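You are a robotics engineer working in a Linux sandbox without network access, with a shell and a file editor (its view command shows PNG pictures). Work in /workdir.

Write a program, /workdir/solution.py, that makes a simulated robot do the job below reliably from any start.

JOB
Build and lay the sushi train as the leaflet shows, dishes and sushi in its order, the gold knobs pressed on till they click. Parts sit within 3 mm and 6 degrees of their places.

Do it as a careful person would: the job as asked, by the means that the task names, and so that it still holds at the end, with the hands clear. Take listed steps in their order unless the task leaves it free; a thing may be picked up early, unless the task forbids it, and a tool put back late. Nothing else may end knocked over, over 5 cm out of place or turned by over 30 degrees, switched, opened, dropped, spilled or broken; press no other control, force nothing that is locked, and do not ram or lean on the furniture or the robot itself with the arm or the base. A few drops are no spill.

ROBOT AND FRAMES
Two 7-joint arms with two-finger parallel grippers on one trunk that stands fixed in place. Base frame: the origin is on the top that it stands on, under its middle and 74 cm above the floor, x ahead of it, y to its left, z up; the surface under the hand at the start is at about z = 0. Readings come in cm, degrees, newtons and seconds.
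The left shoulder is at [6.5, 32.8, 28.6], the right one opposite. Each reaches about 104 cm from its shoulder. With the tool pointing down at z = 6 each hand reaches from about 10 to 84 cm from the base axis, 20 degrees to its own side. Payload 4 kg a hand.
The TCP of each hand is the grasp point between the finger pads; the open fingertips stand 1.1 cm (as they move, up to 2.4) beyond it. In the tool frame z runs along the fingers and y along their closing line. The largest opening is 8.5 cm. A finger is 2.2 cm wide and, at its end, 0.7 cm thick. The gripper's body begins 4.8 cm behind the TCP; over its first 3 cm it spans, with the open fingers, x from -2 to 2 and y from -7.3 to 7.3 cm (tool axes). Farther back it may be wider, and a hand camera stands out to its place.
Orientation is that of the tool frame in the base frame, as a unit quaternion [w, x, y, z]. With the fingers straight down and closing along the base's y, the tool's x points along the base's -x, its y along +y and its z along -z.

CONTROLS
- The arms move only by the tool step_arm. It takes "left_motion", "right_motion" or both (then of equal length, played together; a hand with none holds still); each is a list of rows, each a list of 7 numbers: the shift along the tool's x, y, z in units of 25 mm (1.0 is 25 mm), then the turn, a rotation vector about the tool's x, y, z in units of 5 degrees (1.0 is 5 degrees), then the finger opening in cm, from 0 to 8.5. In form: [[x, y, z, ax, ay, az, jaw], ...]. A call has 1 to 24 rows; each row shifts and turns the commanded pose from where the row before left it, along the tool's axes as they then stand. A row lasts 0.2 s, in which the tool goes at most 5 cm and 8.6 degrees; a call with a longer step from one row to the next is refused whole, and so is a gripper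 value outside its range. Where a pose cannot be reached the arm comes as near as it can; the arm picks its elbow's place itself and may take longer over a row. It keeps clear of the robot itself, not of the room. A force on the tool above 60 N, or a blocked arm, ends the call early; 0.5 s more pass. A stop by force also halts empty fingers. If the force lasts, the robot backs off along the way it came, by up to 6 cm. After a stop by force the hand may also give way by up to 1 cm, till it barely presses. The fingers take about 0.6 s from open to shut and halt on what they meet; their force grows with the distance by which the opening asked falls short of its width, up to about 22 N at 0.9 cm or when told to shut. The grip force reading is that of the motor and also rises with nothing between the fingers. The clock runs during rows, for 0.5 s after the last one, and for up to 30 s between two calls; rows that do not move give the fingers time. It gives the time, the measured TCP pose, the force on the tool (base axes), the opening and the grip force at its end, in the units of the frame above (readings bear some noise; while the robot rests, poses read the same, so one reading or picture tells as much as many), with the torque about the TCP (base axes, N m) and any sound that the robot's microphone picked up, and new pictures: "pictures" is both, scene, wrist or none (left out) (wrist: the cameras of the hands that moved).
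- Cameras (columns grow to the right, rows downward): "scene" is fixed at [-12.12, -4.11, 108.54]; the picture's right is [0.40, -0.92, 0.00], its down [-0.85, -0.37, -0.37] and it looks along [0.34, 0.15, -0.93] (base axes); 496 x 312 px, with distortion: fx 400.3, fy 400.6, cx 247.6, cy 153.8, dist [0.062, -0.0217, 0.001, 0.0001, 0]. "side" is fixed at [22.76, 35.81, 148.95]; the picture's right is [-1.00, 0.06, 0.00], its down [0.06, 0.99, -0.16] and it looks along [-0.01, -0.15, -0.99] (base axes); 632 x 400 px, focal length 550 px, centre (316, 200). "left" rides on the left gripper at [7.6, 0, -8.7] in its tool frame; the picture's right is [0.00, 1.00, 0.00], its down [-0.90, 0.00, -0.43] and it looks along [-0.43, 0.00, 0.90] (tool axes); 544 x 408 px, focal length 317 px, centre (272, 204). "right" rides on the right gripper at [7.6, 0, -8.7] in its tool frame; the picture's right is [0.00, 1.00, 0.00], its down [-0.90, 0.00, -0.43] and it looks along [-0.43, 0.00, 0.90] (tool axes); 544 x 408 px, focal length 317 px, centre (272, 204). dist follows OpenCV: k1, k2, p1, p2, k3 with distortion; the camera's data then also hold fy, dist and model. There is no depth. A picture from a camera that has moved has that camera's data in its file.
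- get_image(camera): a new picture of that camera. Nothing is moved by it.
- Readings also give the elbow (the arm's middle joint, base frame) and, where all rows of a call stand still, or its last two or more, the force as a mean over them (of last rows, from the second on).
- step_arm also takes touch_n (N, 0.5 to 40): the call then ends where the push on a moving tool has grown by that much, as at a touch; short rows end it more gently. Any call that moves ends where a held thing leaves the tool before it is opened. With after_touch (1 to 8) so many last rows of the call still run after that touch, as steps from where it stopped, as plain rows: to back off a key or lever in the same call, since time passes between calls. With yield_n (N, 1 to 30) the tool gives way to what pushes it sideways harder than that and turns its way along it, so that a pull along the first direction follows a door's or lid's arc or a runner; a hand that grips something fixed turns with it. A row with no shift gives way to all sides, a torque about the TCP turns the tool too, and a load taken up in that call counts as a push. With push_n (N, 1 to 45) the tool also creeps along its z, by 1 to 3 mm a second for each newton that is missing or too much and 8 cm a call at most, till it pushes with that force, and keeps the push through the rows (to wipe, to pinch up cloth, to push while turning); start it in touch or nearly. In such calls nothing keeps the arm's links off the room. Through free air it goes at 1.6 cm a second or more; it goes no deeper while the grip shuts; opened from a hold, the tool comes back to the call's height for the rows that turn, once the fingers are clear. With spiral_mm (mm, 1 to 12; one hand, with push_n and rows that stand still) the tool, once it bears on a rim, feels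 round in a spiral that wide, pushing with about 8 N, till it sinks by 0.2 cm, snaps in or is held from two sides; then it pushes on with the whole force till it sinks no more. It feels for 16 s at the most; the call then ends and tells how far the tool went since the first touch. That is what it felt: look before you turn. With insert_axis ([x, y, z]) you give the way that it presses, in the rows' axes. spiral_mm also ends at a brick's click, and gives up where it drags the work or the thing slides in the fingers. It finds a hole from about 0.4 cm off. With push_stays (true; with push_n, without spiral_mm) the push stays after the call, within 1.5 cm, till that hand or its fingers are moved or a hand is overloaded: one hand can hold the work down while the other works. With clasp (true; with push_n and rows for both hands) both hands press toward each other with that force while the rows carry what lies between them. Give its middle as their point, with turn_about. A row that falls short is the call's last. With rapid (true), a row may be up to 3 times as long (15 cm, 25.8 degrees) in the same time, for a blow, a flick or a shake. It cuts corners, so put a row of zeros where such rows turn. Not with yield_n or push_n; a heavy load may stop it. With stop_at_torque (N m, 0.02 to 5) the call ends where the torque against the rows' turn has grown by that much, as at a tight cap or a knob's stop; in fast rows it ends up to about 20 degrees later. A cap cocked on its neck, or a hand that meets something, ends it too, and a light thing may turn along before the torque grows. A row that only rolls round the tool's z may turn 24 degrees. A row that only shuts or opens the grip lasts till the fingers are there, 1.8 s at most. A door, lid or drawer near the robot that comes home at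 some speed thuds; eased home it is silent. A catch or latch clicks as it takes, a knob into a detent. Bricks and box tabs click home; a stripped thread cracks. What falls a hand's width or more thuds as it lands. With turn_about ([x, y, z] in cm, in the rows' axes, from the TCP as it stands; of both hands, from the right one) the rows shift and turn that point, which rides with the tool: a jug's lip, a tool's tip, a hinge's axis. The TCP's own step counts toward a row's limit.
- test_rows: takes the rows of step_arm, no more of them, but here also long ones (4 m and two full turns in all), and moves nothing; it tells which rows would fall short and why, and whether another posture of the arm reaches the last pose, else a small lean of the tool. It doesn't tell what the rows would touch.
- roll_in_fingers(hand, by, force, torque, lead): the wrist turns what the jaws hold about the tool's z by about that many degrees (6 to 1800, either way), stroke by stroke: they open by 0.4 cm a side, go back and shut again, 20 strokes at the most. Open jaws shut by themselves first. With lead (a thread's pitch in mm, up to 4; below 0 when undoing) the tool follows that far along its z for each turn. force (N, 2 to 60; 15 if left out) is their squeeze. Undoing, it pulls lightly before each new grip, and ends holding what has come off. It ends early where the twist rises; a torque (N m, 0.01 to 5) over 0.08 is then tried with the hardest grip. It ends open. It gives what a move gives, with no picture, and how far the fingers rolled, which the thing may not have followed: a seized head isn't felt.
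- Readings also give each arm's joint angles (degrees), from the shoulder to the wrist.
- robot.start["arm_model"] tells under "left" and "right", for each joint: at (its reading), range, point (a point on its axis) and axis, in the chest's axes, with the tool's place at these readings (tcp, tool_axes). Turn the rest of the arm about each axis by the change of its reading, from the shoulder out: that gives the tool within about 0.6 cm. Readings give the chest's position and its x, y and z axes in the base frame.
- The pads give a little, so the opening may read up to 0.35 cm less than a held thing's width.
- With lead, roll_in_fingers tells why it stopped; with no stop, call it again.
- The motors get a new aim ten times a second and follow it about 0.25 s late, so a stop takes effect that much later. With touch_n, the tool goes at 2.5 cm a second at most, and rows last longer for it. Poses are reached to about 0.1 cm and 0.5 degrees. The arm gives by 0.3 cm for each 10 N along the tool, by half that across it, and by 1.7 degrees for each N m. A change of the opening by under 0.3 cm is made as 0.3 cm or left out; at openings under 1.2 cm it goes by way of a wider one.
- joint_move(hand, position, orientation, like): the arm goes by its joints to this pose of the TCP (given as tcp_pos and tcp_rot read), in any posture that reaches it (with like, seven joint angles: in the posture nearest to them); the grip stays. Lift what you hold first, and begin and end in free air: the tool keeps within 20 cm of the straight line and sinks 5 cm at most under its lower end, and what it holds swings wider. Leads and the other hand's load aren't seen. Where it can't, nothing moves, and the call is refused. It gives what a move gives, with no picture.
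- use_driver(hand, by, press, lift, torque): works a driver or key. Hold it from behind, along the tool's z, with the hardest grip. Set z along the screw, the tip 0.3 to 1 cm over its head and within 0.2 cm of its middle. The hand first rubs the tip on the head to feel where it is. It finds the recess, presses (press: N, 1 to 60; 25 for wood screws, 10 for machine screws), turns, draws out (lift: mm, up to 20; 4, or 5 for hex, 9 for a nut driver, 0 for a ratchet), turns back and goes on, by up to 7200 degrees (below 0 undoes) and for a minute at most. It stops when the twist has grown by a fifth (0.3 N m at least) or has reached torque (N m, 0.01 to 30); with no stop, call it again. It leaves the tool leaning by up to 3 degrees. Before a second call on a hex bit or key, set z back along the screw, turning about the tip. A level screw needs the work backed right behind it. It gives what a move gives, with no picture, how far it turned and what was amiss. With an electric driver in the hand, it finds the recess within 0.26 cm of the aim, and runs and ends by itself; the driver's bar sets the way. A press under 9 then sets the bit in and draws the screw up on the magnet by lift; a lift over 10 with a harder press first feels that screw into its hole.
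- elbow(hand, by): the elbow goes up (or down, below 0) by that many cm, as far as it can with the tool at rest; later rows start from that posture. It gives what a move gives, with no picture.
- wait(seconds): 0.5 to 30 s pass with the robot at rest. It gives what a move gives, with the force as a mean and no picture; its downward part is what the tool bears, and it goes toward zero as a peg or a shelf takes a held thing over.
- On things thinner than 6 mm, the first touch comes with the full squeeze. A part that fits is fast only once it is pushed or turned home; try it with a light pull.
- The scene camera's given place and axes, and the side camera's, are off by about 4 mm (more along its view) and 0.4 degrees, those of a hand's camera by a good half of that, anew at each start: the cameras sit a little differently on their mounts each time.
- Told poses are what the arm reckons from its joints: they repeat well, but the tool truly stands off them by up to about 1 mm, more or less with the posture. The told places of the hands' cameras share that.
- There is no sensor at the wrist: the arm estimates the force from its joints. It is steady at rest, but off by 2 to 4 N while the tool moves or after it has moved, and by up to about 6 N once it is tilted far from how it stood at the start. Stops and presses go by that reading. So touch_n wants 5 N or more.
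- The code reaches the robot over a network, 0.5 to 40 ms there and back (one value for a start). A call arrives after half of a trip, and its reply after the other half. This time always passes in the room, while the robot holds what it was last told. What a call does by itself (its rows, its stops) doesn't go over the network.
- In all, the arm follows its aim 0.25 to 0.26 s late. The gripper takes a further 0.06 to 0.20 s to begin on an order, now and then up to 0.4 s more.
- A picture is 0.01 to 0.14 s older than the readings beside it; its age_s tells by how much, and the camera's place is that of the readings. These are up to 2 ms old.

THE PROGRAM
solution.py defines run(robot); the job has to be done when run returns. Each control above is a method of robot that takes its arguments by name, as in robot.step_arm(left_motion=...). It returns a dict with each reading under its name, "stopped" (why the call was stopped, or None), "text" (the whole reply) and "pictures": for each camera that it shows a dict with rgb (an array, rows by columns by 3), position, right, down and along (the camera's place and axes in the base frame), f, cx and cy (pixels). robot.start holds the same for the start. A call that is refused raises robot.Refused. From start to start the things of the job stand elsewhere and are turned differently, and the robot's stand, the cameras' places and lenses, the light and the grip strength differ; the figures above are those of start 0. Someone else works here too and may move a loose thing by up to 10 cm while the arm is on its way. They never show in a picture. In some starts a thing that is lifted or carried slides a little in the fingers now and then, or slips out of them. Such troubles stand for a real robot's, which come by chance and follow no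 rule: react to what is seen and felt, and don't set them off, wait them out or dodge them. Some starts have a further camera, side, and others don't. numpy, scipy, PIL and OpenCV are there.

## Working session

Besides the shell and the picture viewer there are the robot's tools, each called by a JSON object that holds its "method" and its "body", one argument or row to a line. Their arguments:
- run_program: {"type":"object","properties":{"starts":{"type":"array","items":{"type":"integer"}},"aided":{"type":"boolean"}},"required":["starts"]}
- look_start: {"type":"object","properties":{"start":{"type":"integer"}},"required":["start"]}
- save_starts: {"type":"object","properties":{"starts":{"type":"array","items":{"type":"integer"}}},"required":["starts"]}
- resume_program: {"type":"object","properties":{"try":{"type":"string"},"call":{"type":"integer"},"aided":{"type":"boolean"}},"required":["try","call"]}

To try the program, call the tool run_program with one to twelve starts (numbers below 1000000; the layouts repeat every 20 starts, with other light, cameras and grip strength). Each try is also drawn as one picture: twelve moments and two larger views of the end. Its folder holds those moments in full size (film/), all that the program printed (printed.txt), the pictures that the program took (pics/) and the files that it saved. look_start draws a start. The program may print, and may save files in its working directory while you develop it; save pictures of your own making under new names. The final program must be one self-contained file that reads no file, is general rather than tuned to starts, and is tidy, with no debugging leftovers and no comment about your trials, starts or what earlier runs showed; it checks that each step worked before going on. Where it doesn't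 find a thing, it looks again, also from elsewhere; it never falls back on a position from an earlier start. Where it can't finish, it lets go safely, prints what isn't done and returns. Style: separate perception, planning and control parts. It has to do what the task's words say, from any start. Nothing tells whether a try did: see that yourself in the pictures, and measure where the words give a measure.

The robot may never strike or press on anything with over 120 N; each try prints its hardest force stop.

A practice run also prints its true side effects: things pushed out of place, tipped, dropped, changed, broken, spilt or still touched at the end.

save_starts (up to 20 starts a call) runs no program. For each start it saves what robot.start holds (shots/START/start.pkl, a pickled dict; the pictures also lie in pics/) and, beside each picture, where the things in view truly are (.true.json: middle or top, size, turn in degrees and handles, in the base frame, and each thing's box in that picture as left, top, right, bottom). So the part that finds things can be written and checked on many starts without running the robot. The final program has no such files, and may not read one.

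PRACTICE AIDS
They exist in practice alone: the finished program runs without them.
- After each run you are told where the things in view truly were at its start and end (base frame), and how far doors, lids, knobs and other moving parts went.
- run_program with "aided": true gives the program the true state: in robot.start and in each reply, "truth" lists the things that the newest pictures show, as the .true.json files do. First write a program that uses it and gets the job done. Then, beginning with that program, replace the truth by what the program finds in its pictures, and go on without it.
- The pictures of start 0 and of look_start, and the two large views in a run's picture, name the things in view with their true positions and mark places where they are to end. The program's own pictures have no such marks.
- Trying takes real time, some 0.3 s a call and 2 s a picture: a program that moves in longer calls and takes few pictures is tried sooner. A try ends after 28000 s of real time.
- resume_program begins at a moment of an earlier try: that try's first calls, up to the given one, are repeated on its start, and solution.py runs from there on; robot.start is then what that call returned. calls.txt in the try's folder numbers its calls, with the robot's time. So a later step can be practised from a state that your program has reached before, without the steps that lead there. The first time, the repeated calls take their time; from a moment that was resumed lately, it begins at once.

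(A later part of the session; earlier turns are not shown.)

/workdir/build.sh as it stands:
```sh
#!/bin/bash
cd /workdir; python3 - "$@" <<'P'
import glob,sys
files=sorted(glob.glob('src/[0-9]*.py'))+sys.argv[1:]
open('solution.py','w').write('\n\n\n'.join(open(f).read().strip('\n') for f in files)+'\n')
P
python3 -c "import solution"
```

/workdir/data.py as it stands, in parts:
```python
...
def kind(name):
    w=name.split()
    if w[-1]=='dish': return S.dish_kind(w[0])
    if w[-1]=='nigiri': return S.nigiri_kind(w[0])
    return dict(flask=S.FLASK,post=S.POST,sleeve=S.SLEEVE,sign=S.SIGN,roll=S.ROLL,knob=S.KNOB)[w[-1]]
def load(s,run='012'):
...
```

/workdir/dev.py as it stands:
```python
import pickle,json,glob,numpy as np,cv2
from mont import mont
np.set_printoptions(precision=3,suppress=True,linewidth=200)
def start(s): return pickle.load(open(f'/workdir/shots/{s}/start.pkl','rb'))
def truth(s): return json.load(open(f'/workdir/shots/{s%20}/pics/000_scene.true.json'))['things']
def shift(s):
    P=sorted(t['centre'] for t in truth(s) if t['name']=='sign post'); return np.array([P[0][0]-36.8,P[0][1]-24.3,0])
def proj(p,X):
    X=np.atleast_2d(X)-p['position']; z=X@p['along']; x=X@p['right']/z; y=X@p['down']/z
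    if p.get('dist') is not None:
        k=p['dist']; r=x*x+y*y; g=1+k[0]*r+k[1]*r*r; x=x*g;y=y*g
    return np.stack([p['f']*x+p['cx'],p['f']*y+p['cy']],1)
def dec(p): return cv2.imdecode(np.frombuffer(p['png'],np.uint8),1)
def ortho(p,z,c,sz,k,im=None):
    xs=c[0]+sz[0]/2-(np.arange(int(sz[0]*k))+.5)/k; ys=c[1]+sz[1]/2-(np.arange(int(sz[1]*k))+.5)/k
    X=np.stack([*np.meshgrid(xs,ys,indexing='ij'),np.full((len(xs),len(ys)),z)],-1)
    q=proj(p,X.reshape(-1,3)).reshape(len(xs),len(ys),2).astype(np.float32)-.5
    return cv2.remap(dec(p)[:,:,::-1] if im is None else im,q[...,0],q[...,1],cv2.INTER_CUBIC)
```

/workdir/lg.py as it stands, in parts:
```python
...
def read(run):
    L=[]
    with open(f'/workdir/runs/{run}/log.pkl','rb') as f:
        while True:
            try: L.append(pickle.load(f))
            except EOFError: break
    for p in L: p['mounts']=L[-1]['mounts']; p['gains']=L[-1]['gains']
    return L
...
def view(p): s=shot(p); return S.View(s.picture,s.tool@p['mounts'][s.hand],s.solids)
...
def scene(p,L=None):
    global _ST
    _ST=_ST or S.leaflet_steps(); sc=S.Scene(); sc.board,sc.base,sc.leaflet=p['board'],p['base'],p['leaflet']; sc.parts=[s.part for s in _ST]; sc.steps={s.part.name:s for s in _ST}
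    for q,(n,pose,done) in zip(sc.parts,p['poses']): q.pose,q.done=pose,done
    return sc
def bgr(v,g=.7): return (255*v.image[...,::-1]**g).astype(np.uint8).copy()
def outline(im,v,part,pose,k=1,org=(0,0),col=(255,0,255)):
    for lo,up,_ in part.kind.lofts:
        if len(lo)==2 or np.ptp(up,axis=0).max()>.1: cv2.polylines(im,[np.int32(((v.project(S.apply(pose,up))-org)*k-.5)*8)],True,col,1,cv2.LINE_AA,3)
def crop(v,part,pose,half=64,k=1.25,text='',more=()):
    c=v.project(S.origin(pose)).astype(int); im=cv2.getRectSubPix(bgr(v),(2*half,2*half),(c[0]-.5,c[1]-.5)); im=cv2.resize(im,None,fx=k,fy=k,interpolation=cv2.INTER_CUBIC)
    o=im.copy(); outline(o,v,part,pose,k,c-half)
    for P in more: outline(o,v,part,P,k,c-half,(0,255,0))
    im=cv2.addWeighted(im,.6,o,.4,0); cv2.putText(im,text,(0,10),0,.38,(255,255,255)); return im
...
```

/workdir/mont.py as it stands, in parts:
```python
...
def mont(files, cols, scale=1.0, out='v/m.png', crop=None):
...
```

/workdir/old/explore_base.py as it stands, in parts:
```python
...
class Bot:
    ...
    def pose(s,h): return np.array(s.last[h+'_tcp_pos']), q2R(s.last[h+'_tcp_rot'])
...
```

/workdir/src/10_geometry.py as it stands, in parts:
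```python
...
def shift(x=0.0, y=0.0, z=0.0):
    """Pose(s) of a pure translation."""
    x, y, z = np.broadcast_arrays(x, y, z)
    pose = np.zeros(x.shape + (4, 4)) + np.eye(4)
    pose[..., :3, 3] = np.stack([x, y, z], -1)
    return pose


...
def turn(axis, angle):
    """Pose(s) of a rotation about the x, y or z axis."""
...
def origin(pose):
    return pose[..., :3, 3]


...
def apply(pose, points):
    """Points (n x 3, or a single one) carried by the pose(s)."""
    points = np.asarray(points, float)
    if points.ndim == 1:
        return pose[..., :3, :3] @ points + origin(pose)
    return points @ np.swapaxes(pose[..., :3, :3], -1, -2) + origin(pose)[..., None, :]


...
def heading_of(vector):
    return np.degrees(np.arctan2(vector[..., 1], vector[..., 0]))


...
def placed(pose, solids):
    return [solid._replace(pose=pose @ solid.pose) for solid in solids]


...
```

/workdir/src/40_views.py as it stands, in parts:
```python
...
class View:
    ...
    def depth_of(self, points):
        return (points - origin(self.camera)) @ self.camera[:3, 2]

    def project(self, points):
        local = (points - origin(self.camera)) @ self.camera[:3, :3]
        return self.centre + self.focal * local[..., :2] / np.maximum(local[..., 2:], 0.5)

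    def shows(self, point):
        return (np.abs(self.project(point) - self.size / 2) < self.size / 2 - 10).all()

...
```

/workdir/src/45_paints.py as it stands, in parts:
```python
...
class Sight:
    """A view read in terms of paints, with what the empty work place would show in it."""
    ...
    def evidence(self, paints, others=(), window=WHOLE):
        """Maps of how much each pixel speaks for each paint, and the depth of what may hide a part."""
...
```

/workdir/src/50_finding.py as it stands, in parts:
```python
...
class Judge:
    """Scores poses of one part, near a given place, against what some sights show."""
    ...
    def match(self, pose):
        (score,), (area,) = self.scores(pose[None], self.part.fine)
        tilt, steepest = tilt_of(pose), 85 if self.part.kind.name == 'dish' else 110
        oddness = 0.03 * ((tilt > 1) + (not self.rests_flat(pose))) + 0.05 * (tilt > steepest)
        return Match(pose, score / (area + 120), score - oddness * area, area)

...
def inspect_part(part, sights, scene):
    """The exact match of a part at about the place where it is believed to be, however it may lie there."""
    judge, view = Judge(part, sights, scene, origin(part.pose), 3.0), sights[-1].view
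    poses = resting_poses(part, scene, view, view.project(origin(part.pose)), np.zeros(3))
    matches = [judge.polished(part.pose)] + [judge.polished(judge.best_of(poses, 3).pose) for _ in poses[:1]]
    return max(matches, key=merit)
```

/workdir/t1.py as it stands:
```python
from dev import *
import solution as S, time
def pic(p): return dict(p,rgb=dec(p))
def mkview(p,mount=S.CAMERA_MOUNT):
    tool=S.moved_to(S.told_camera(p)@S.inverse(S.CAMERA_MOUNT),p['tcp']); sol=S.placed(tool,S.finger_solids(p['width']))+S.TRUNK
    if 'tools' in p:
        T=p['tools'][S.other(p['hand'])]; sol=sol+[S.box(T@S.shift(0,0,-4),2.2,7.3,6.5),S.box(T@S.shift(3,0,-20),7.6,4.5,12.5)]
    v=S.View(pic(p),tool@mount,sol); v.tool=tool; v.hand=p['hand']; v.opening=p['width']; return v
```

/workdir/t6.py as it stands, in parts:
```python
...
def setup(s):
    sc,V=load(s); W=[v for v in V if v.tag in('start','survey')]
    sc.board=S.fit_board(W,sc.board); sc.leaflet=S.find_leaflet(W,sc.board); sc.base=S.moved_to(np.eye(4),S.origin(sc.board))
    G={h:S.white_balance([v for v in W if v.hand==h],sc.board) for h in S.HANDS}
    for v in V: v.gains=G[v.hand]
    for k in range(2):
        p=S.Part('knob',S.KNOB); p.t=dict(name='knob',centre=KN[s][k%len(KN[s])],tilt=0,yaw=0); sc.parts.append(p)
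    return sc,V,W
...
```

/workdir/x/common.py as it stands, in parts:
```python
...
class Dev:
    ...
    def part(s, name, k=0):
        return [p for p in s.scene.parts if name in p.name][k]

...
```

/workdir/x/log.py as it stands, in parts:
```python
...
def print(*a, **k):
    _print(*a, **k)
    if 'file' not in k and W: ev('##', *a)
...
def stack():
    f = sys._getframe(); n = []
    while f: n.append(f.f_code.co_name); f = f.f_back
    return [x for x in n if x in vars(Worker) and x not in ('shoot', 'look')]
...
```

View /workdir/v/m.png

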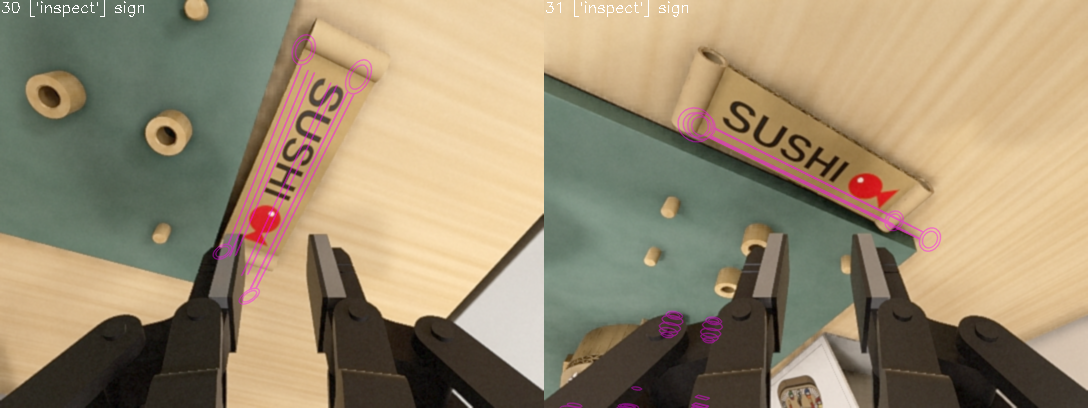

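```bash
cd /workdir && export OMP_NUM_THREADS=1 OPENBLAS_NUM_THREADS=1 && cat > t10.py <<'E'
from lg import *
L=read('013_start24')
print([t for t in L[31]['truth']['things'] if 'sign'==t['name'] or 'board' in t['name']] if isinstance(L[31]['truth'],dict) else [t for t in L[31]['truth'] if 'sign' in t['name']])
sc=scene(L[31]); part=sc.steps['sign'].part
print(sc.board[:3,3], S.heading_of(sc.board[:3,0]))
si=[S.Sight(view(L[k]),L[k]['gains'][L[k]['hand']],sc) for k in (30,31)]
I=[]
for i in range(3):
    t=time.time(); m=S.inspect_part(part,si,sc); print(m.pose[:3].round(2).tolist(),m[1:],time.time()-t)
for s in si:
    im=bgr(s.view); outline(im,s.view,part,m.pose); I.append(im)
mont(I,2,1.4)
E
python3 t10.py
```

```text
[{'name': 'sign post', 'centre': [28.8, 3.2, 11.1], 'size': [1.0, 1.0, 10.8], 'yaw': -89.0, 'tilt': 0, 'foot_top_z': [5.7, 16.5]}, {'name': 'sign post', 'centre': [28.8, 18.8, 11.1], 'size': [1.0, 1.0, 10.8], 'yaw': -105.0, 'tilt': 0, 'foot_top_z': [5.7, 16.5]}, {'name': 'slip-on sushi sign', 'centre': [32.3, 53.2, 0.8], 'size': [17.2, 1.6, 4.6], 'yaw': 177.0, 'tilt': 90, 'foot_top_z': [0.0, 1.6]}]
[28.87 11.05 -0.  ] 0.06653838768218982
[[-1.0, 0.02, 0.05, 33.18], [0.05, 0.01, 1.0, 53.07], [0.02, 1.0, -0.01, 0.86]] (np.float64(0.5197407102924824), np.float64(20462.755390625), np.float64(41655.484375)) 0.3108189105987549
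[[-1.0, -0.0, 0.05, 33.45], [0.05, -0.0, 1.0, 53.05], [0.0, 1.0, 0.0, 0.8]] (np.float64(0.5273342106337726), np.float64(20318.6903515625), np.float64(40727.96484375)) 0.18797922134399414
[[-1.0, 0.02, 0.05, 33.35], [0.05, 0.01, 1.0, 53.06], [0.02, 1.0, -0.01, 0.86]] (np.float64(0.5254761643198579), np.float64(20458.100559895833), np.float64(41162.51171875)) 0.28937554359436035
```

View /workdir/v/m.png

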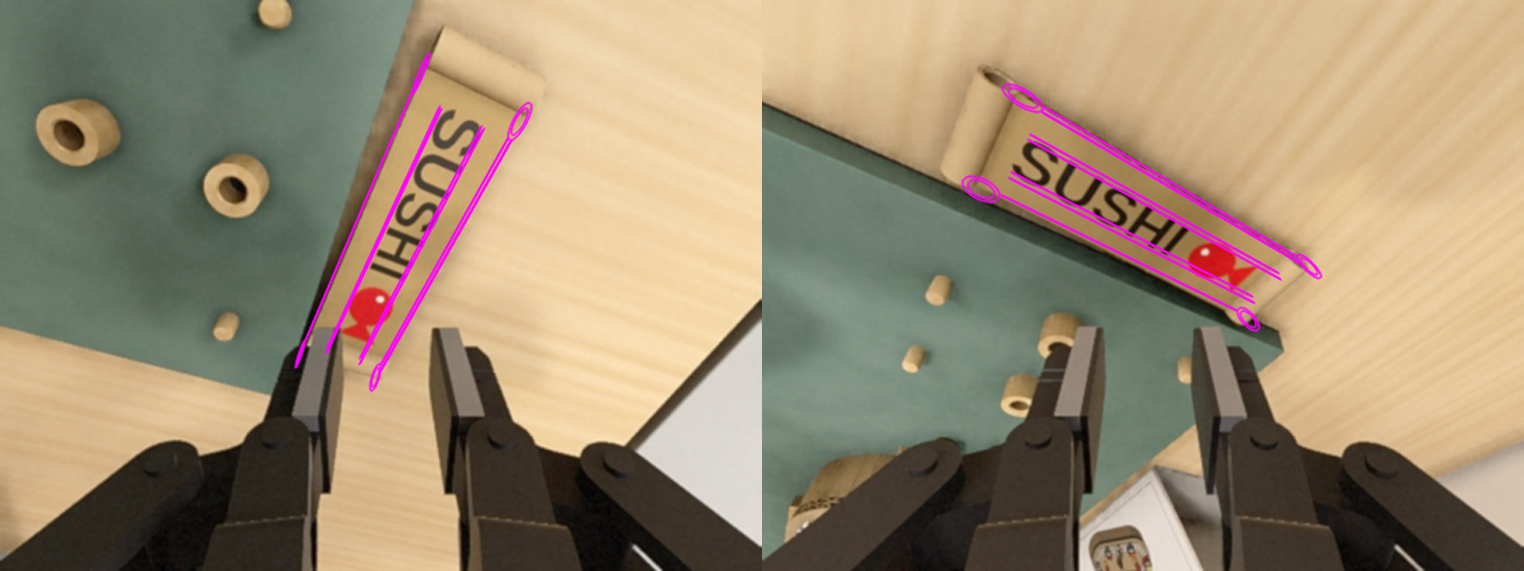

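```bash
cd /workdir && export OMP_NUM_THREADS=1 OPENBLAS_NUM_THREADS=1 && grep -h -e search -e '##' -e '!' runs/013_start*/events.txt | grep -v "no way to grasp the sign" | head -40; cat > t11.py <<'E'
from lg import *
I=[]
for run in ('013_start5','013_start23','013_start24'):
    L=read(run)
    for k,p in enumerate(L):
        if k<10 or k+1>=len(L): continue
        gone=[n for (n,a,d),(n2,b,d2) in zip(p['poses'],L[k+1]['poses']) if a is not None and (b is None or np.abs(a-b).max()>1e-6) and n!=p['step']]
        for n in gone:
            sc=scene(p); part=sc.steps[n].part; v=view(p)
            if not v.shows(S.origin(part.pose)): continue
            if p['held']: v.robot_solids+=S.placed(p['tool']@p['held'][2],sc.steps[p['held'][0]].part.kind.solids)
            si=S.Sight(v,p['gains'][p['hand']],sc); J=S.Judge(part,[si],sc,S.origin(part.pose)); m=J.match(part.pose)
            print(run,k,p['tag'][:1],n,'q %.2f a %.0f'%(m.quality,m.area),'depth %.0f'%v.depth_of(S.origin(part.pose)))
            I.append(crop(v,part,part.pose,90,1.5,f'{run[4:]} {k} {n}'))
mont(I,5)
E
python3 t11.py
```

```text
 142.7 search ['sign'] #18
 350.4 search ['sign'] #45
 388.9 search ['sign'] #49
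 432.9 search ['carrot sushi', 'roll sushi'] #54
 535.4    ! step_arm None snap
 573.3    ! step_arm None snap
 807.3    ! step_arm stopped in row 6 (right hand): the held thing left the tool; the commanded pose is now the measured one None
 860.7 ## carrot sushi: no way to set the carrot sushi down
1061.8 ## the sushi train is built and laid
 112.4 search ['white dish'] #16
 244.2 ## giving up: the sign could not be put in its place
 251.3 ## not done: sign, left knob, right knob, red dish, blue dish, white dish, green dish, black dish, egg sushi, carrot sushi, roll sushi, beetroot sushi, cucumber sushi
 295.2    ! step_arm None snap
 337.4    ! step_arm None snap
 736.6 ## the sushi train is built and laid
013_start23 16 ['pick'] sign q 0.03 a 1733 depth 35
013_start23 18 ['search'] left post q -0.27 a 654 depth 31
013_start23 18 ['search'] right post q -0.31 a 1033 depth 29
013_start23 43 ['pick'] sign q -0.00 a 1818 depth 23
013_start23 47 ['carry'] sign q -0.34 a 5805 depth 29
013_start23 52 ['carry'] carrot sushi q 0.01 a 479 depth 29
013_start23 52 ['carry'] roll sushi q -0.06 a 192 depth 43
013_start24 14 ['carry'] white dish q -0.02 a 932 depth 31
```

View /workdir/v/m.png

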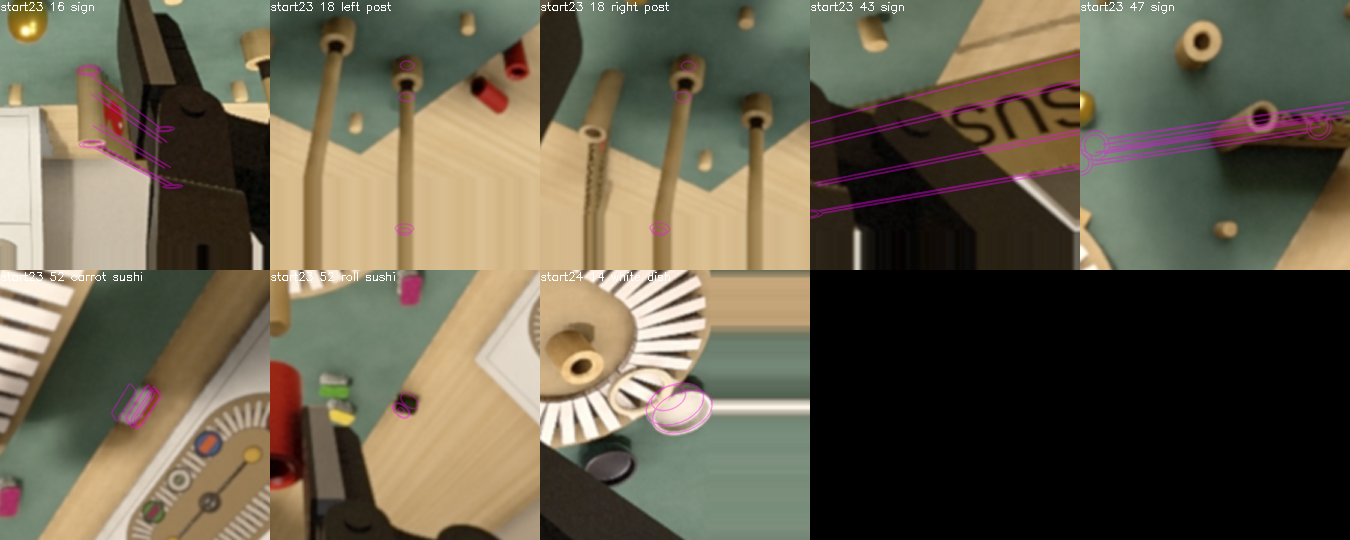

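```bash
cd /workdir && export OMP_NUM_THREADS=1 OPENBLAS_NUM_THREADS=1 && cat > t12.py <<'E'
from lg import *
I=[]
L=read(sys.argv[1])
for k,p in enumerate(L):
    if p['held'] and p['tag'][0]=='carry':
        v=view(p); sc=scene(p); part=sc.steps[p['held'][0]].part; pose=p['tool']@p['held'][2]
        c=v.project(S.origin(pose)).astype(int); im=cv2.getRectSubPix(bgr(v),(170,190),(272,c[1]-10.))
        cv2.putText(im,f'{k} {part.name}',(0,10),0,.38,(255,255,255)); I.append(im)
mont(I[:18],6,1.35)
E
python3 t12.py 013_start5
```

```text
(no output)
```

View /workdir/v/m.png

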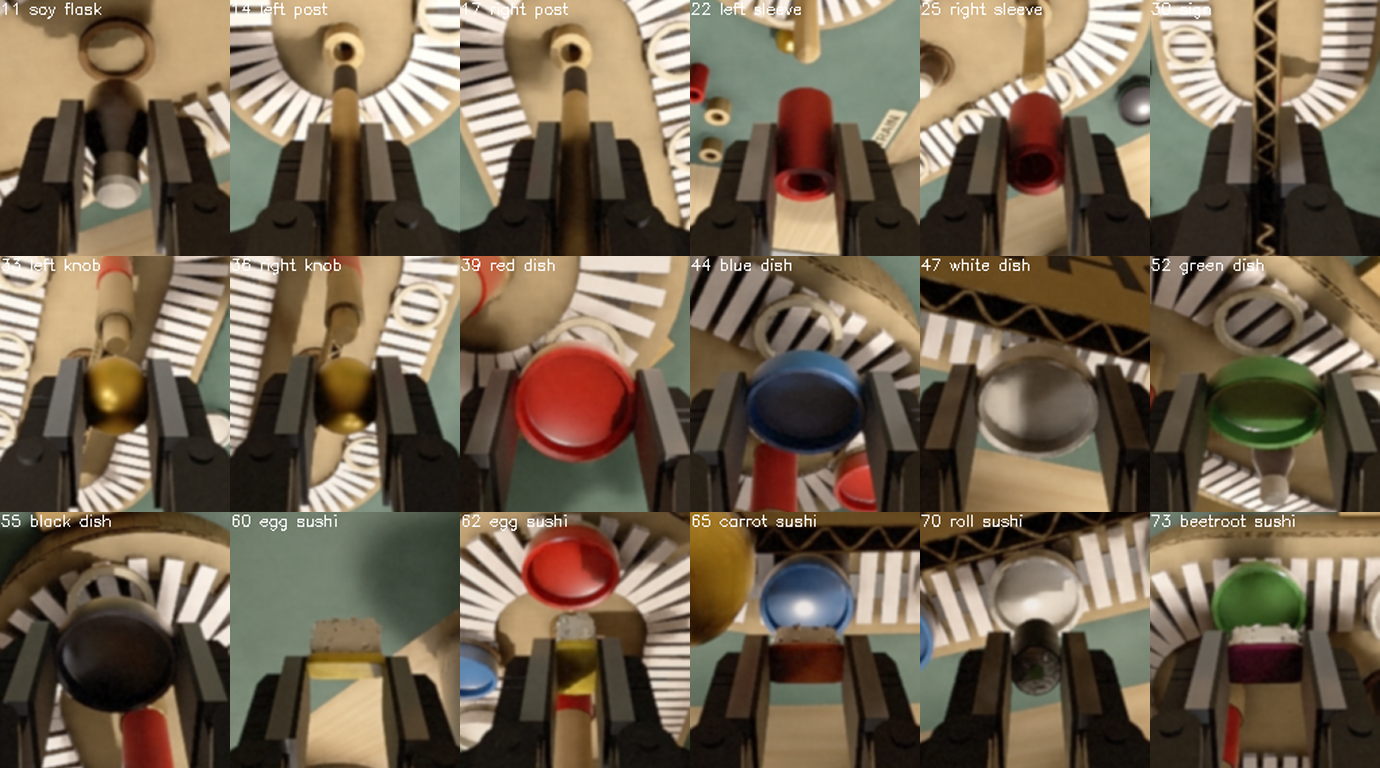

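```bash
cd /workdir && export OMP_NUM_THREADS=1 OPENBLAS_NUM_THREADS=1 && cat > t13.py <<'E'
from lg import *
L=read('013_start24'); I=[]
P=S.shift(32.3,53.2,.8)@S.turn('z',177)@S.turn('x',90)
print(P.round(2))
for k in (30,31):
    v=view(L[k]); xs=np.arange(-9,9,1/70); zs=np.arange(2.8,-2.8,-1/70)
    X,Z=np.meshgrid(xs,zs); 
    pts=np.stack([-X,0*X+.25,Z],-1)
    q=v.project(S.apply(P,pts.reshape(-1,3))).reshape(*X.shape,2).astype(np.float32)-.5
    im=cv2.remap(dec(L[k])[...,::-1].copy(),q[...,0],q[...,1],cv2.INTER_CUBIC)
    for x in range(-8,9): cv2.line(im,(int((x+9)*70),0),(int((x+9)*70),400),(255,0,0),1); cv2.putText(im,str(x),(int((x+9)*70),12),0,.45,(0,0,0))
    for z in range(-2,3): cv2.line(im,(0,int((2.8-z)*70)),(2000,int((2.8-z)*70)),(255,0,0),1)
    I.append(im)
mont(I,1)
E
python3 t13.py
```

```text
[[-1.   -0.    0.05 32.3 ]
 [ 0.05 -0.    1.   53.2 ]
 [ 0.    1.    0.    0.8 ]
 [ 0.    0.    0.    1.  ]]
```

View /workdir/v/m.png

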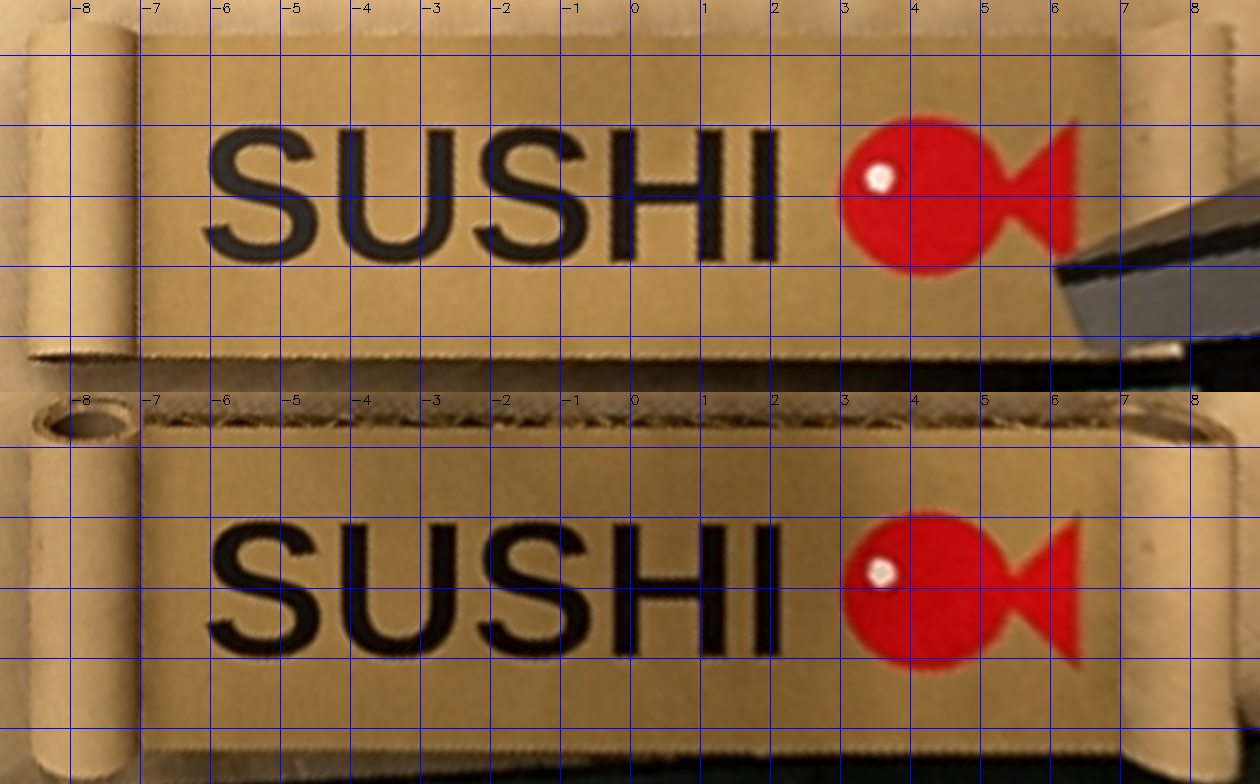

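```bash
cd /workdir && cat data.py t6.py t9.py gt.py
```

```text
"""Logged pictures with calibrated cameras and true poses."""
from dev import *
import solution as S, time
from t1 import mkview,pic
STARTS=(22,23,24,27,30,31,32,33,37,38,34,36)
def kind(name):
    w=name.split()
    if w[-1]=='dish': return S.dish_kind(w[0])
    if w[-1]=='nigiri': return S.nigiri_kind(w[0])
    return dict(flask=S.FLASK,post=S.POST,sleeve=S.SLEEVE,sign=S.SIGN,roll=S.ROLL,knob=S.KNOB)[w[-1]]
def load(s,run='012'):
    L=pickle.load(open(f'/workdir/runs/{run}_start{s}/log.pkl','rb'))
    M={h:S.calibrate_camera(pic(p),p['width']) for h in S.HANDS for p in [next(p for p in L if p['hand']==h)]}
    V=[]
    for p in L:
        v=mkview(p,M[p['hand']]); v.tag=p['tag']; v.truth=p['truth']; v.tools=p['tools']; V.append(v)
    sc=S.Scene(); sc.board=sc.base=S.shift(*(np.array([33.8,-4,0])+shift(s))); sc.leaflet=sc.board@S.shift(17.5,0,0)
    for t in truth(s):
        p=S.Part(t['name'],kind(t['name']),S.shift(*t['centre'])@S.turn('z',t['yaw'])); p.t=t; sc.parts.append(p)
    return sc,V
def bgr(v,g=1): return (255*v.image[...,::-1]**g).astype(np.uint8).copy()
"""Survey test: find all parts without truth."""
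from data import *
import sys
from multiprocessing import Pool
ORDER=['sign','dish','post','sleeve','flask','nigiri','knob','roll']
KN=pickle.load(open('knobs.pkl','rb'))
def setup(s):
    sc,V=load(s); W=[v for v in V if v.tag in('start','survey')]
    sc.board=S.fit_board(W,sc.board); sc.leaflet=S.find_leaflet(W,sc.board); sc.base=S.moved_to(np.eye(4),S.origin(sc.board))
    G={h:S.white_balance([v for v in W if v.hand==h],sc.board) for h in S.HANDS}
    for v in V: v.gains=G[v.hand]
    for k in range(2):
        p=S.Part('knob',S.KNOB); p.t=dict(name='knob',centre=KN[s][k%len(KN[s])],tilt=0,yaw=0); sc.parts.append(p)
    return sc,V,W
def err(sc,p,pose):
    t=min((q.t for q in sc.parts if q.name==p.name),key=lambda t:np.linalg.norm(t['centre']-S.origin(pose)))
    tl=S.tilt_of(pose); tl=min(tl,180-tl) if p.kind.flips else tl
    return S.origin(pose)-t['centre'],tl-t['tilt'],S.wrap(S.heading_of(pose[:3,0])-t['yaw'],180) if p.kind.period else 0,t
def one(s):
    sc,V,W=setup(s); t0=time.time(); SS=[S.Sight(v,v.gains,sc) for v in W]; out=[]; qs=[]
    for p in sc.parts: p.pose=None
    S.find_parts(sc.parts,SS,sc)
    for p in sc.parts:
        if p.pose is None: out.append(p.name+' NONE'); continue
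        J=S.Judge(p,SS,sc,S.origin(p.pose)); q=J.match(p.pose).quality; d,dt,dy,t=err(sc,p,p.pose)
        if np.linalg.norm(d)>.45 or abs(dt)>12 or abs(dy)>10 or q<.33: out.append(f"{p.name} q{q:.2f} d{d.round(1)} tilt{t['tilt']}{dt:+.0f} yaw{dy:+.0f}")
    pickle.dump([p.pose for p in sc.parts],open(f'/tmp/found{s}.pkl','wb'))
    return f'{s} {time.time()-t0:.0f}s '+'; '.join(out)
if __name__=='__main__':
    cv2.setNumThreads(0)
    with Pool(2) as P:
        for r in P.imap(one,[int(a) for a in sys.argv[1:]] or STARTS): print(r)
"""Close-up test: start from the survey's result, inspect in the logged close-ups."""
from gt import *
def one(s):
    sc,V,W=setup(s); F=pickle.load(open(f'/tmp/found{s}.pkl','rb')); G=pickle.load(open(f'runs/012_start{s}/gt.pkl','rb')); out=[]; E=[]
    for p,f in zip(sc.parts,F): p.pose=f
    for p in sc.parts:
        if p.pose is None: continue
        k=min((k for k,q in enumerate(sc.parts) if q.name==p.name),key=lambda k:S.distance(G[k],p.pose)); g=G[k]; t=sc.parts[k].t
        C=[v for v in V if v.tag==p.name and np.abs(v.project(S.origin(g))-[272,188]).max()<25]
        if not C: continue
        t0=time.time(); m=S.inspect_part(p,[S.Sight(v,v.gains,sc) for v in C],sc); d=S.origin(m.pose)-S.origin(g); c=m.pose[:3,2]@g[:3,2]
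        a=np.degrees(np.arccos(np.clip(abs(c) if p.kind.flips else c,-1,1))); y=np.degrees(np.arccos(min(1,abs(m.pose[:3,0]@g[:3,0])))) if p.kind.period else 0
        E.append((p.kind.name,t['tilt']>0,*(S.origin(m.pose)-t['centre']),a,y,time.time()-t0))
        if np.linalg.norm(d)>.17 or a>5 or y>4 or m.quality<.4: out.append(f"{p.name} n{len(C)} q{m.quality:.2f} d{d.round(2)} tilt{t['tilt']} a{a:.0f} y{y:.0f}")
    return f'{s} '+'; '.join(out),E
if __name__=='__main__':
    cv2.setNumThreads(0); A=[]
    with Pool(2) as P:
        for r,E in P.imap(one,[int(a) for a in sys.argv[1:]] or STARTS):
            A+=E
            if len(r)>3: print(r)
    for k in sorted({a[:2] for a in A}):
        X=np.array([a[2:] for a in A if a[:2]==k]); print(k,len(X),np.sqrt((X**2).mean(0)).round(2))
"""Reference poses (fitted near the truth) and colour samples."""
from t6 import *
from collections import defaultdict
def outline(im,v,p,pose,k=1,org=(0,0),col=(255,0,255)):
    for lo,up,_ in p.kind.lofts:
        if len(lo)>2 and np.ptp(up,axis=0).max()>.1: cv2.polylines(im,[np.int32(((v.project(S.apply(pose,up))-org)*k-.5)*8)],True,col,1,cv2.LINE_AA,3)
def crop(v,p,pose,half=44,k=2,text='',draw=True):
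    c=v.project(S.origin(pose)).astype(int); im=cv2.getRectSubPix(bgr(v,.75),(2*half,2*half),(c[0]-.5,c[1]-.5)); im=cv2.resize(im,None,fx=k,fy=k,interpolation=cv2.INTER_CUBIC)
    if draw:
        o=im.copy(); outline(o,v,p,pose,k,c-half); im=cv2.addWeighted(im,.45,o,.55,0)
    cv2.putText(im,text,(0,10),0,.38,(255,255,255)); return im
def gather(D,s,sc,V,rng):
    for v in V:
        ref=S.BOARD_COLOUR/v.gains; hid=v.hidden(sc.room()); parts=v.silhouettes([x for p in sc.parts if p.pose is not None for x in p.solids()],3)
        fx=v.silhouettes(sc.fixtures()+S.placed(sc.board,[S.LABEL])); bd=v.silhouettes(sc.ground()[1:]); close=S.grown(parts|fx,14)|(S.grown(bd,14)&S.grown(~bd,14))
        X=v.on_level(np.stack(np.meshgrid(*map(np.arange,v.size)),-1)+.5,0)-S.origin(sc.board); near=(np.abs(X[...,0])<24)&(np.abs(X[...,1])<48)
        free=~S.grown(hid,3)&~parts
        for m,mask in (('board',~S.grown(~bd|fx,3)),('table',~S.grown(bd|fx,3)&near),('fixture',~S.grown(~fx,1))):
            for mk,n in ((mask&free&close,20),(mask&free&~close,120)):
                px=v.image[mk]
                if len(px): D[m,v.hand].append(px[rng.integers(0,len(px),len(px)//n+1)])
        for p in sc.parts:
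            if p.pose is None or (s==24 and 'red foot' in p.name): continue
            P=S.apply(p.pose,p.fine.points); F=p.fine.facets@p.pose[:3,:3].T; d=S.origin(v.camera)-P; dist=np.linalg.norm(d.mean(0))
            q=v.project(P)
            if dist>34 or not ((q>0)&(q<v.size-1)).all(1).any(): continue
            dep=v.depths(sc.things(p)+sc.ground()[1:]); ok=((F*d).sum(1)>0)&(S.sample(np.minimum(dep,99),q)>v.depth_of(P))&(S.sample(hid.astype(np.float32),q)==0)&((q>0)&(q<v.size-1)).all(1)
            for n,m in enumerate(p.surfaces):
                if ' ' in m and m!='ink card': continue
                img=np.zeros(v.image.shape[:2],np.uint8); qq=q[ok&(p.fine.surfaces==n)].astype(int); img[qq[:,1],qq[:,0]]=1
                img=cv2.erode(cv2.morphologyEx(img,cv2.MORPH_CLOSE,np.ones((5,5))),np.ones((3,3))); px=v.image[img>0]
                if m=='ink card' and len(px)>30: px=px[px.sum(1)<np.percentile(px.sum(1),85)*.4]; m='ink'
                if len(px) and ' ' not in m: D[m,v.hand].append(px[rng.integers(0,len(px),min(len(px),500))])
def one(s):
    sc,V,W=setup(s); SS=[S.Sight(v,v.gains,sc) for v in V]; ims=[]; log=[]
    for p in sc.parts: p.pose=S.shift(*p.t['centre'])@S.turn('z',p.t['yaw']) if p.t['tilt']==0 else None
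    for p in sc.parts:
        t=p.t; J=S.Judge(p,SS,sc,np.array(t['centre']),1)
        if t['tilt']==0: m=J.refine(p.pose,np.array([.1,.1,0,0,0,1*(p.kind.period>0)]),p.fine,5,False)
        else:
            R=S.turn('z',np.arange(0,360,10.))@S.turn('x',t['tilt'])
            if p.kind is S.SIGN: R=S.turn('z',t['yaw']+np.array([0,180.]*2))@S.turn('y',np.array([1,1,-1,-1])*(10 if t['tilt']<45 else 6*(t['centre'][2]>1.2)))@S.turn('x',90*(t['tilt']>45))
            P=S.moved_to(R,t['centre']); P=P[J.scores(P,p.rough)[0].argmax()]; a=1.5 if p.kind is S.SIGN else 4
            m=J.refine(P,np.array([.12,.12,.06,a,a,a]),p.fine,8,False,stiffness=.004)
            for v in V:
                if v.tag==p.name and np.abs(v.project(S.origin(m.pose))-[272,188]).max()<25 and p.kind is not S.SIGN: ims.append(crop(v,p,m.pose,text=f"{s} q{m.quality:.2f} t{t['tilt']}/{S.tilt_of(m.pose):.0f}"))
        p.pose=m.pose; log.append((s,p.name,t['tilt'],S.origin(m.pose)-t['centre'],m.quality))
    pickle.dump([p.pose for p in sc.parts],open(f'/workdir/runs/012_start{s}/gt.pkl','wb'))
    D=defaultdict(list); gather(D,s,sc,V,np.random.default_rng(0)); G={v.hand:v.gains for v in V}
    return {k:(s,k[1],S.BOARD_COLOUR/G[k[1]],np.concatenate(px)) for k,px in D.items()},ims,log
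if __name__=='__main__':
    cv2.setNumThreads(0); D=defaultdict(list); I=[]; LG=[]
    with Pool(2) as P:
        for d,ims,log in P.imap(one,STARTS):
            I+=ims; LG+=log
            for k,r in d.items(): D[k[0]].append(r)
    pickle.dump(dict(D),open('/workdir/col2.pkl','wb')); mont(I,11,1)
    for n in sorted({l[1] for l in LG}):
        d=np.array([l[3] for l in LG if l[1]==n]); q=[l[4] for l in LG if l[1]==n]; print(n,d.mean(0).round(2),d.std(0).round(2),'q',np.percentile(q,[0,50]).round(2))
```

```bash
cd /workdir && export OMP_NUM_THREADS=1 OPENBLAS_NUM_THREADS=1 && cat t1.py && sed -i "s/S.calibrate_camera(pic(p),p\['width'\])/S.calibrate_camera([pic(p)],p['width'])/" data.py && sed -i 's/S.TRUNK/S.TRUNK+S.MOUNTS/' t1.py && ./build.sh && time python3 t6.py && time python3 t9.py
```

```text
from dev import *
import solution as S, time
def pic(p): return dict(p,rgb=dec(p))
def mkview(p,mount=S.CAMERA_MOUNT):
    tool=S.moved_to(S.told_camera(p)@S.inverse(S.CAMERA_MOUNT),p['tcp']); sol=S.placed(tool,S.finger_solids(p['width']))+S.TRUNK
    if 'tools' in p:
        T=p['tools'][S.other(p['hand'])]; sol=sol+[S.box(T@S.shift(0,0,-4),2.2,7.3,6.5),S.box(T@S.shift(3,0,-20),7.6,4.5,12.5)]
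    v=S.View(pic(p),tool@mount,sol); v.tool=tool; v.hand=p['hand']; v.opening=p['width']; return v
22 5s slip-on sushi sign NONE
23 5s 
24 6s slip-on sushi sign q0.39 d[ 0.9 -1.   2.3] tilt90-62 yaw+1; egg nigiri q0.79 d[-0.1  0.1  0.2] tilt0+13 yaw-0; green footed dish q0.72 d[-0.1  0.1  0.7] tilt33+48 yaw+0
27 4s 
30 5s egg nigiri q0.67 d[-0.2  0.1  0.3] tilt0+13 yaw+2; black footed dish q0.63 d[-0.  -0.2  0.6] tilt34+40 yaw+0
31 5s 
32 5s 
33 5s carrot nigiri q0.68 d[ 0.1 -0.   0.1] tilt0+13 yaw+0
37 4s mini soy flask q0.50 d[ 14.8 -58.9   0. ] tilt0+73 yaw+0; egg nigiri NONE
38 5s egg nigiri q0.42 d[16.2 19.7  0. ] tilt90-0 yaw-2
34 6s egg nigiri q0.66 d[-0.1  0.   0.2] tilt0+14 yaw-1
36 5s 
23 carrot nigiri n2 q0.76 d[-0.03  0.02  0.02] tilt90 a5 y2
24 slip-on sushi sign n2 q0.57 d[0.15 0.   0.09] tilt90 a1 y0; egg nigiri n1 q0.82 d[-0.02  0.01  0.  ] tilt0 a0 y4
30 slip-on sushi sign n2 q0.24 d[ 0.04 -0.02 -0.11] tilt11 a1 y0; red footed dish n2 q0.90 d[ 0.03 -0.02 -0.01] tilt67 a5 y0
31 cucumber nigiri n2 q0.64 d[-0.01 -0.1   0.06] tilt90 a5 y1
32 black footed dish n1 q0.84 d[0.19 0.04 0.09] tilt0 a10 y0
37 mini soy flask n1 q0.00 d[ 14.73 -58.82  -0.04] tilt0 a71 y0; black footed dish n2 q0.70 d[ 0.1   0.02 -0.12] tilt66 a9 y0
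38 egg nigiri n2 q0.00 d[16.1  19.74  0.09] tilt90 a171 y9
34 egg nigiri n1 q0.76 d[ 0.06 -0.07  0.28] tilt0 a9 y8; blue footed dish n2 q0.74 d[-0.1  -0.02  0.02] tilt73 a8 y0
('dish', False) 25 [0.04 0.05 0.05 2.03 0.   0.06]
('dish', True) 14 [0.08 0.05 0.08 4.09 0.   0.16]
('flask', False) 3 [ 8.52 33.99  0.02 40.81  0.    0.06]
('flask', True) 3 [0.12 0.05 0.03 3.17 0.   0.31]
('nigiri', False) 24 [0.06 0.05 0.06 1.75 2.36 0.05]
('nigiri', True) 4 [ 8.05  9.87  0.03 85.56  4.5   0.11]
('post', False) 11 [0.07 0.04 0.   0.   0.   0.07]
('roll', False) 2 [0.04 0.04 0.05 0.   0.   0.05]
('roll', True) 2 [0.05 0.11 0.03 2.86 0.   0.09]
('sign', False) 7 [0.08 0.07 0.   0.   0.16 0.14]
('sign', True) 4 [0.14 0.08 0.1  2.47 0.32 0.31]
('sleeve', False) 7 [0.05 0.05 0.   0.   0.   0.06]
('sleeve', True) 6 [0.1  0.04 0.01 1.12 0.   0.21]
real	0m39.410s
user	1m14.479s
sys	0m1.344s

real	0m13.836s
user	0m25.331s
sys	0m1.196s
```

```bash
cd /workdir && export OMP_NUM_THREADS=1 OPENBLAS_NUM_THREADS=1 && cat > t14.py <<'E'
from gt import *
I=[]
for s in (22,24,30,33):
    sc,V,W=setup(s); G=pickle.load(open(f'runs/012_start{s}/gt.pkl','rb'))
    k=[p.kind is S.SIGN for p in sc.parts].index(True); g=G[k]; p=sc.parts[k]
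    for v in [v for v in W if v.shows(S.origin(g)) and v.depth_of(S.origin(g))<42][:2]:
        si=S.Sight(v,v.gains,sc); (a,b,c),_=si.evidence(['card','ink','red'])
        cc=v.project(S.origin(g)); cut=lambda im:cv2.getRectSubPix(im,(230,200),tuple(cc))
        I.append(cut(bgr(v,.8))); cv2.putText(I[-1],str(s),(0,12),0,.5,(255,255,255))
        I.append(cut(np.uint8(np.dstack([b,a,c])*42+127)))
mont(I,6,1)
E
python3 t14.py
```

```text
(no output)
```

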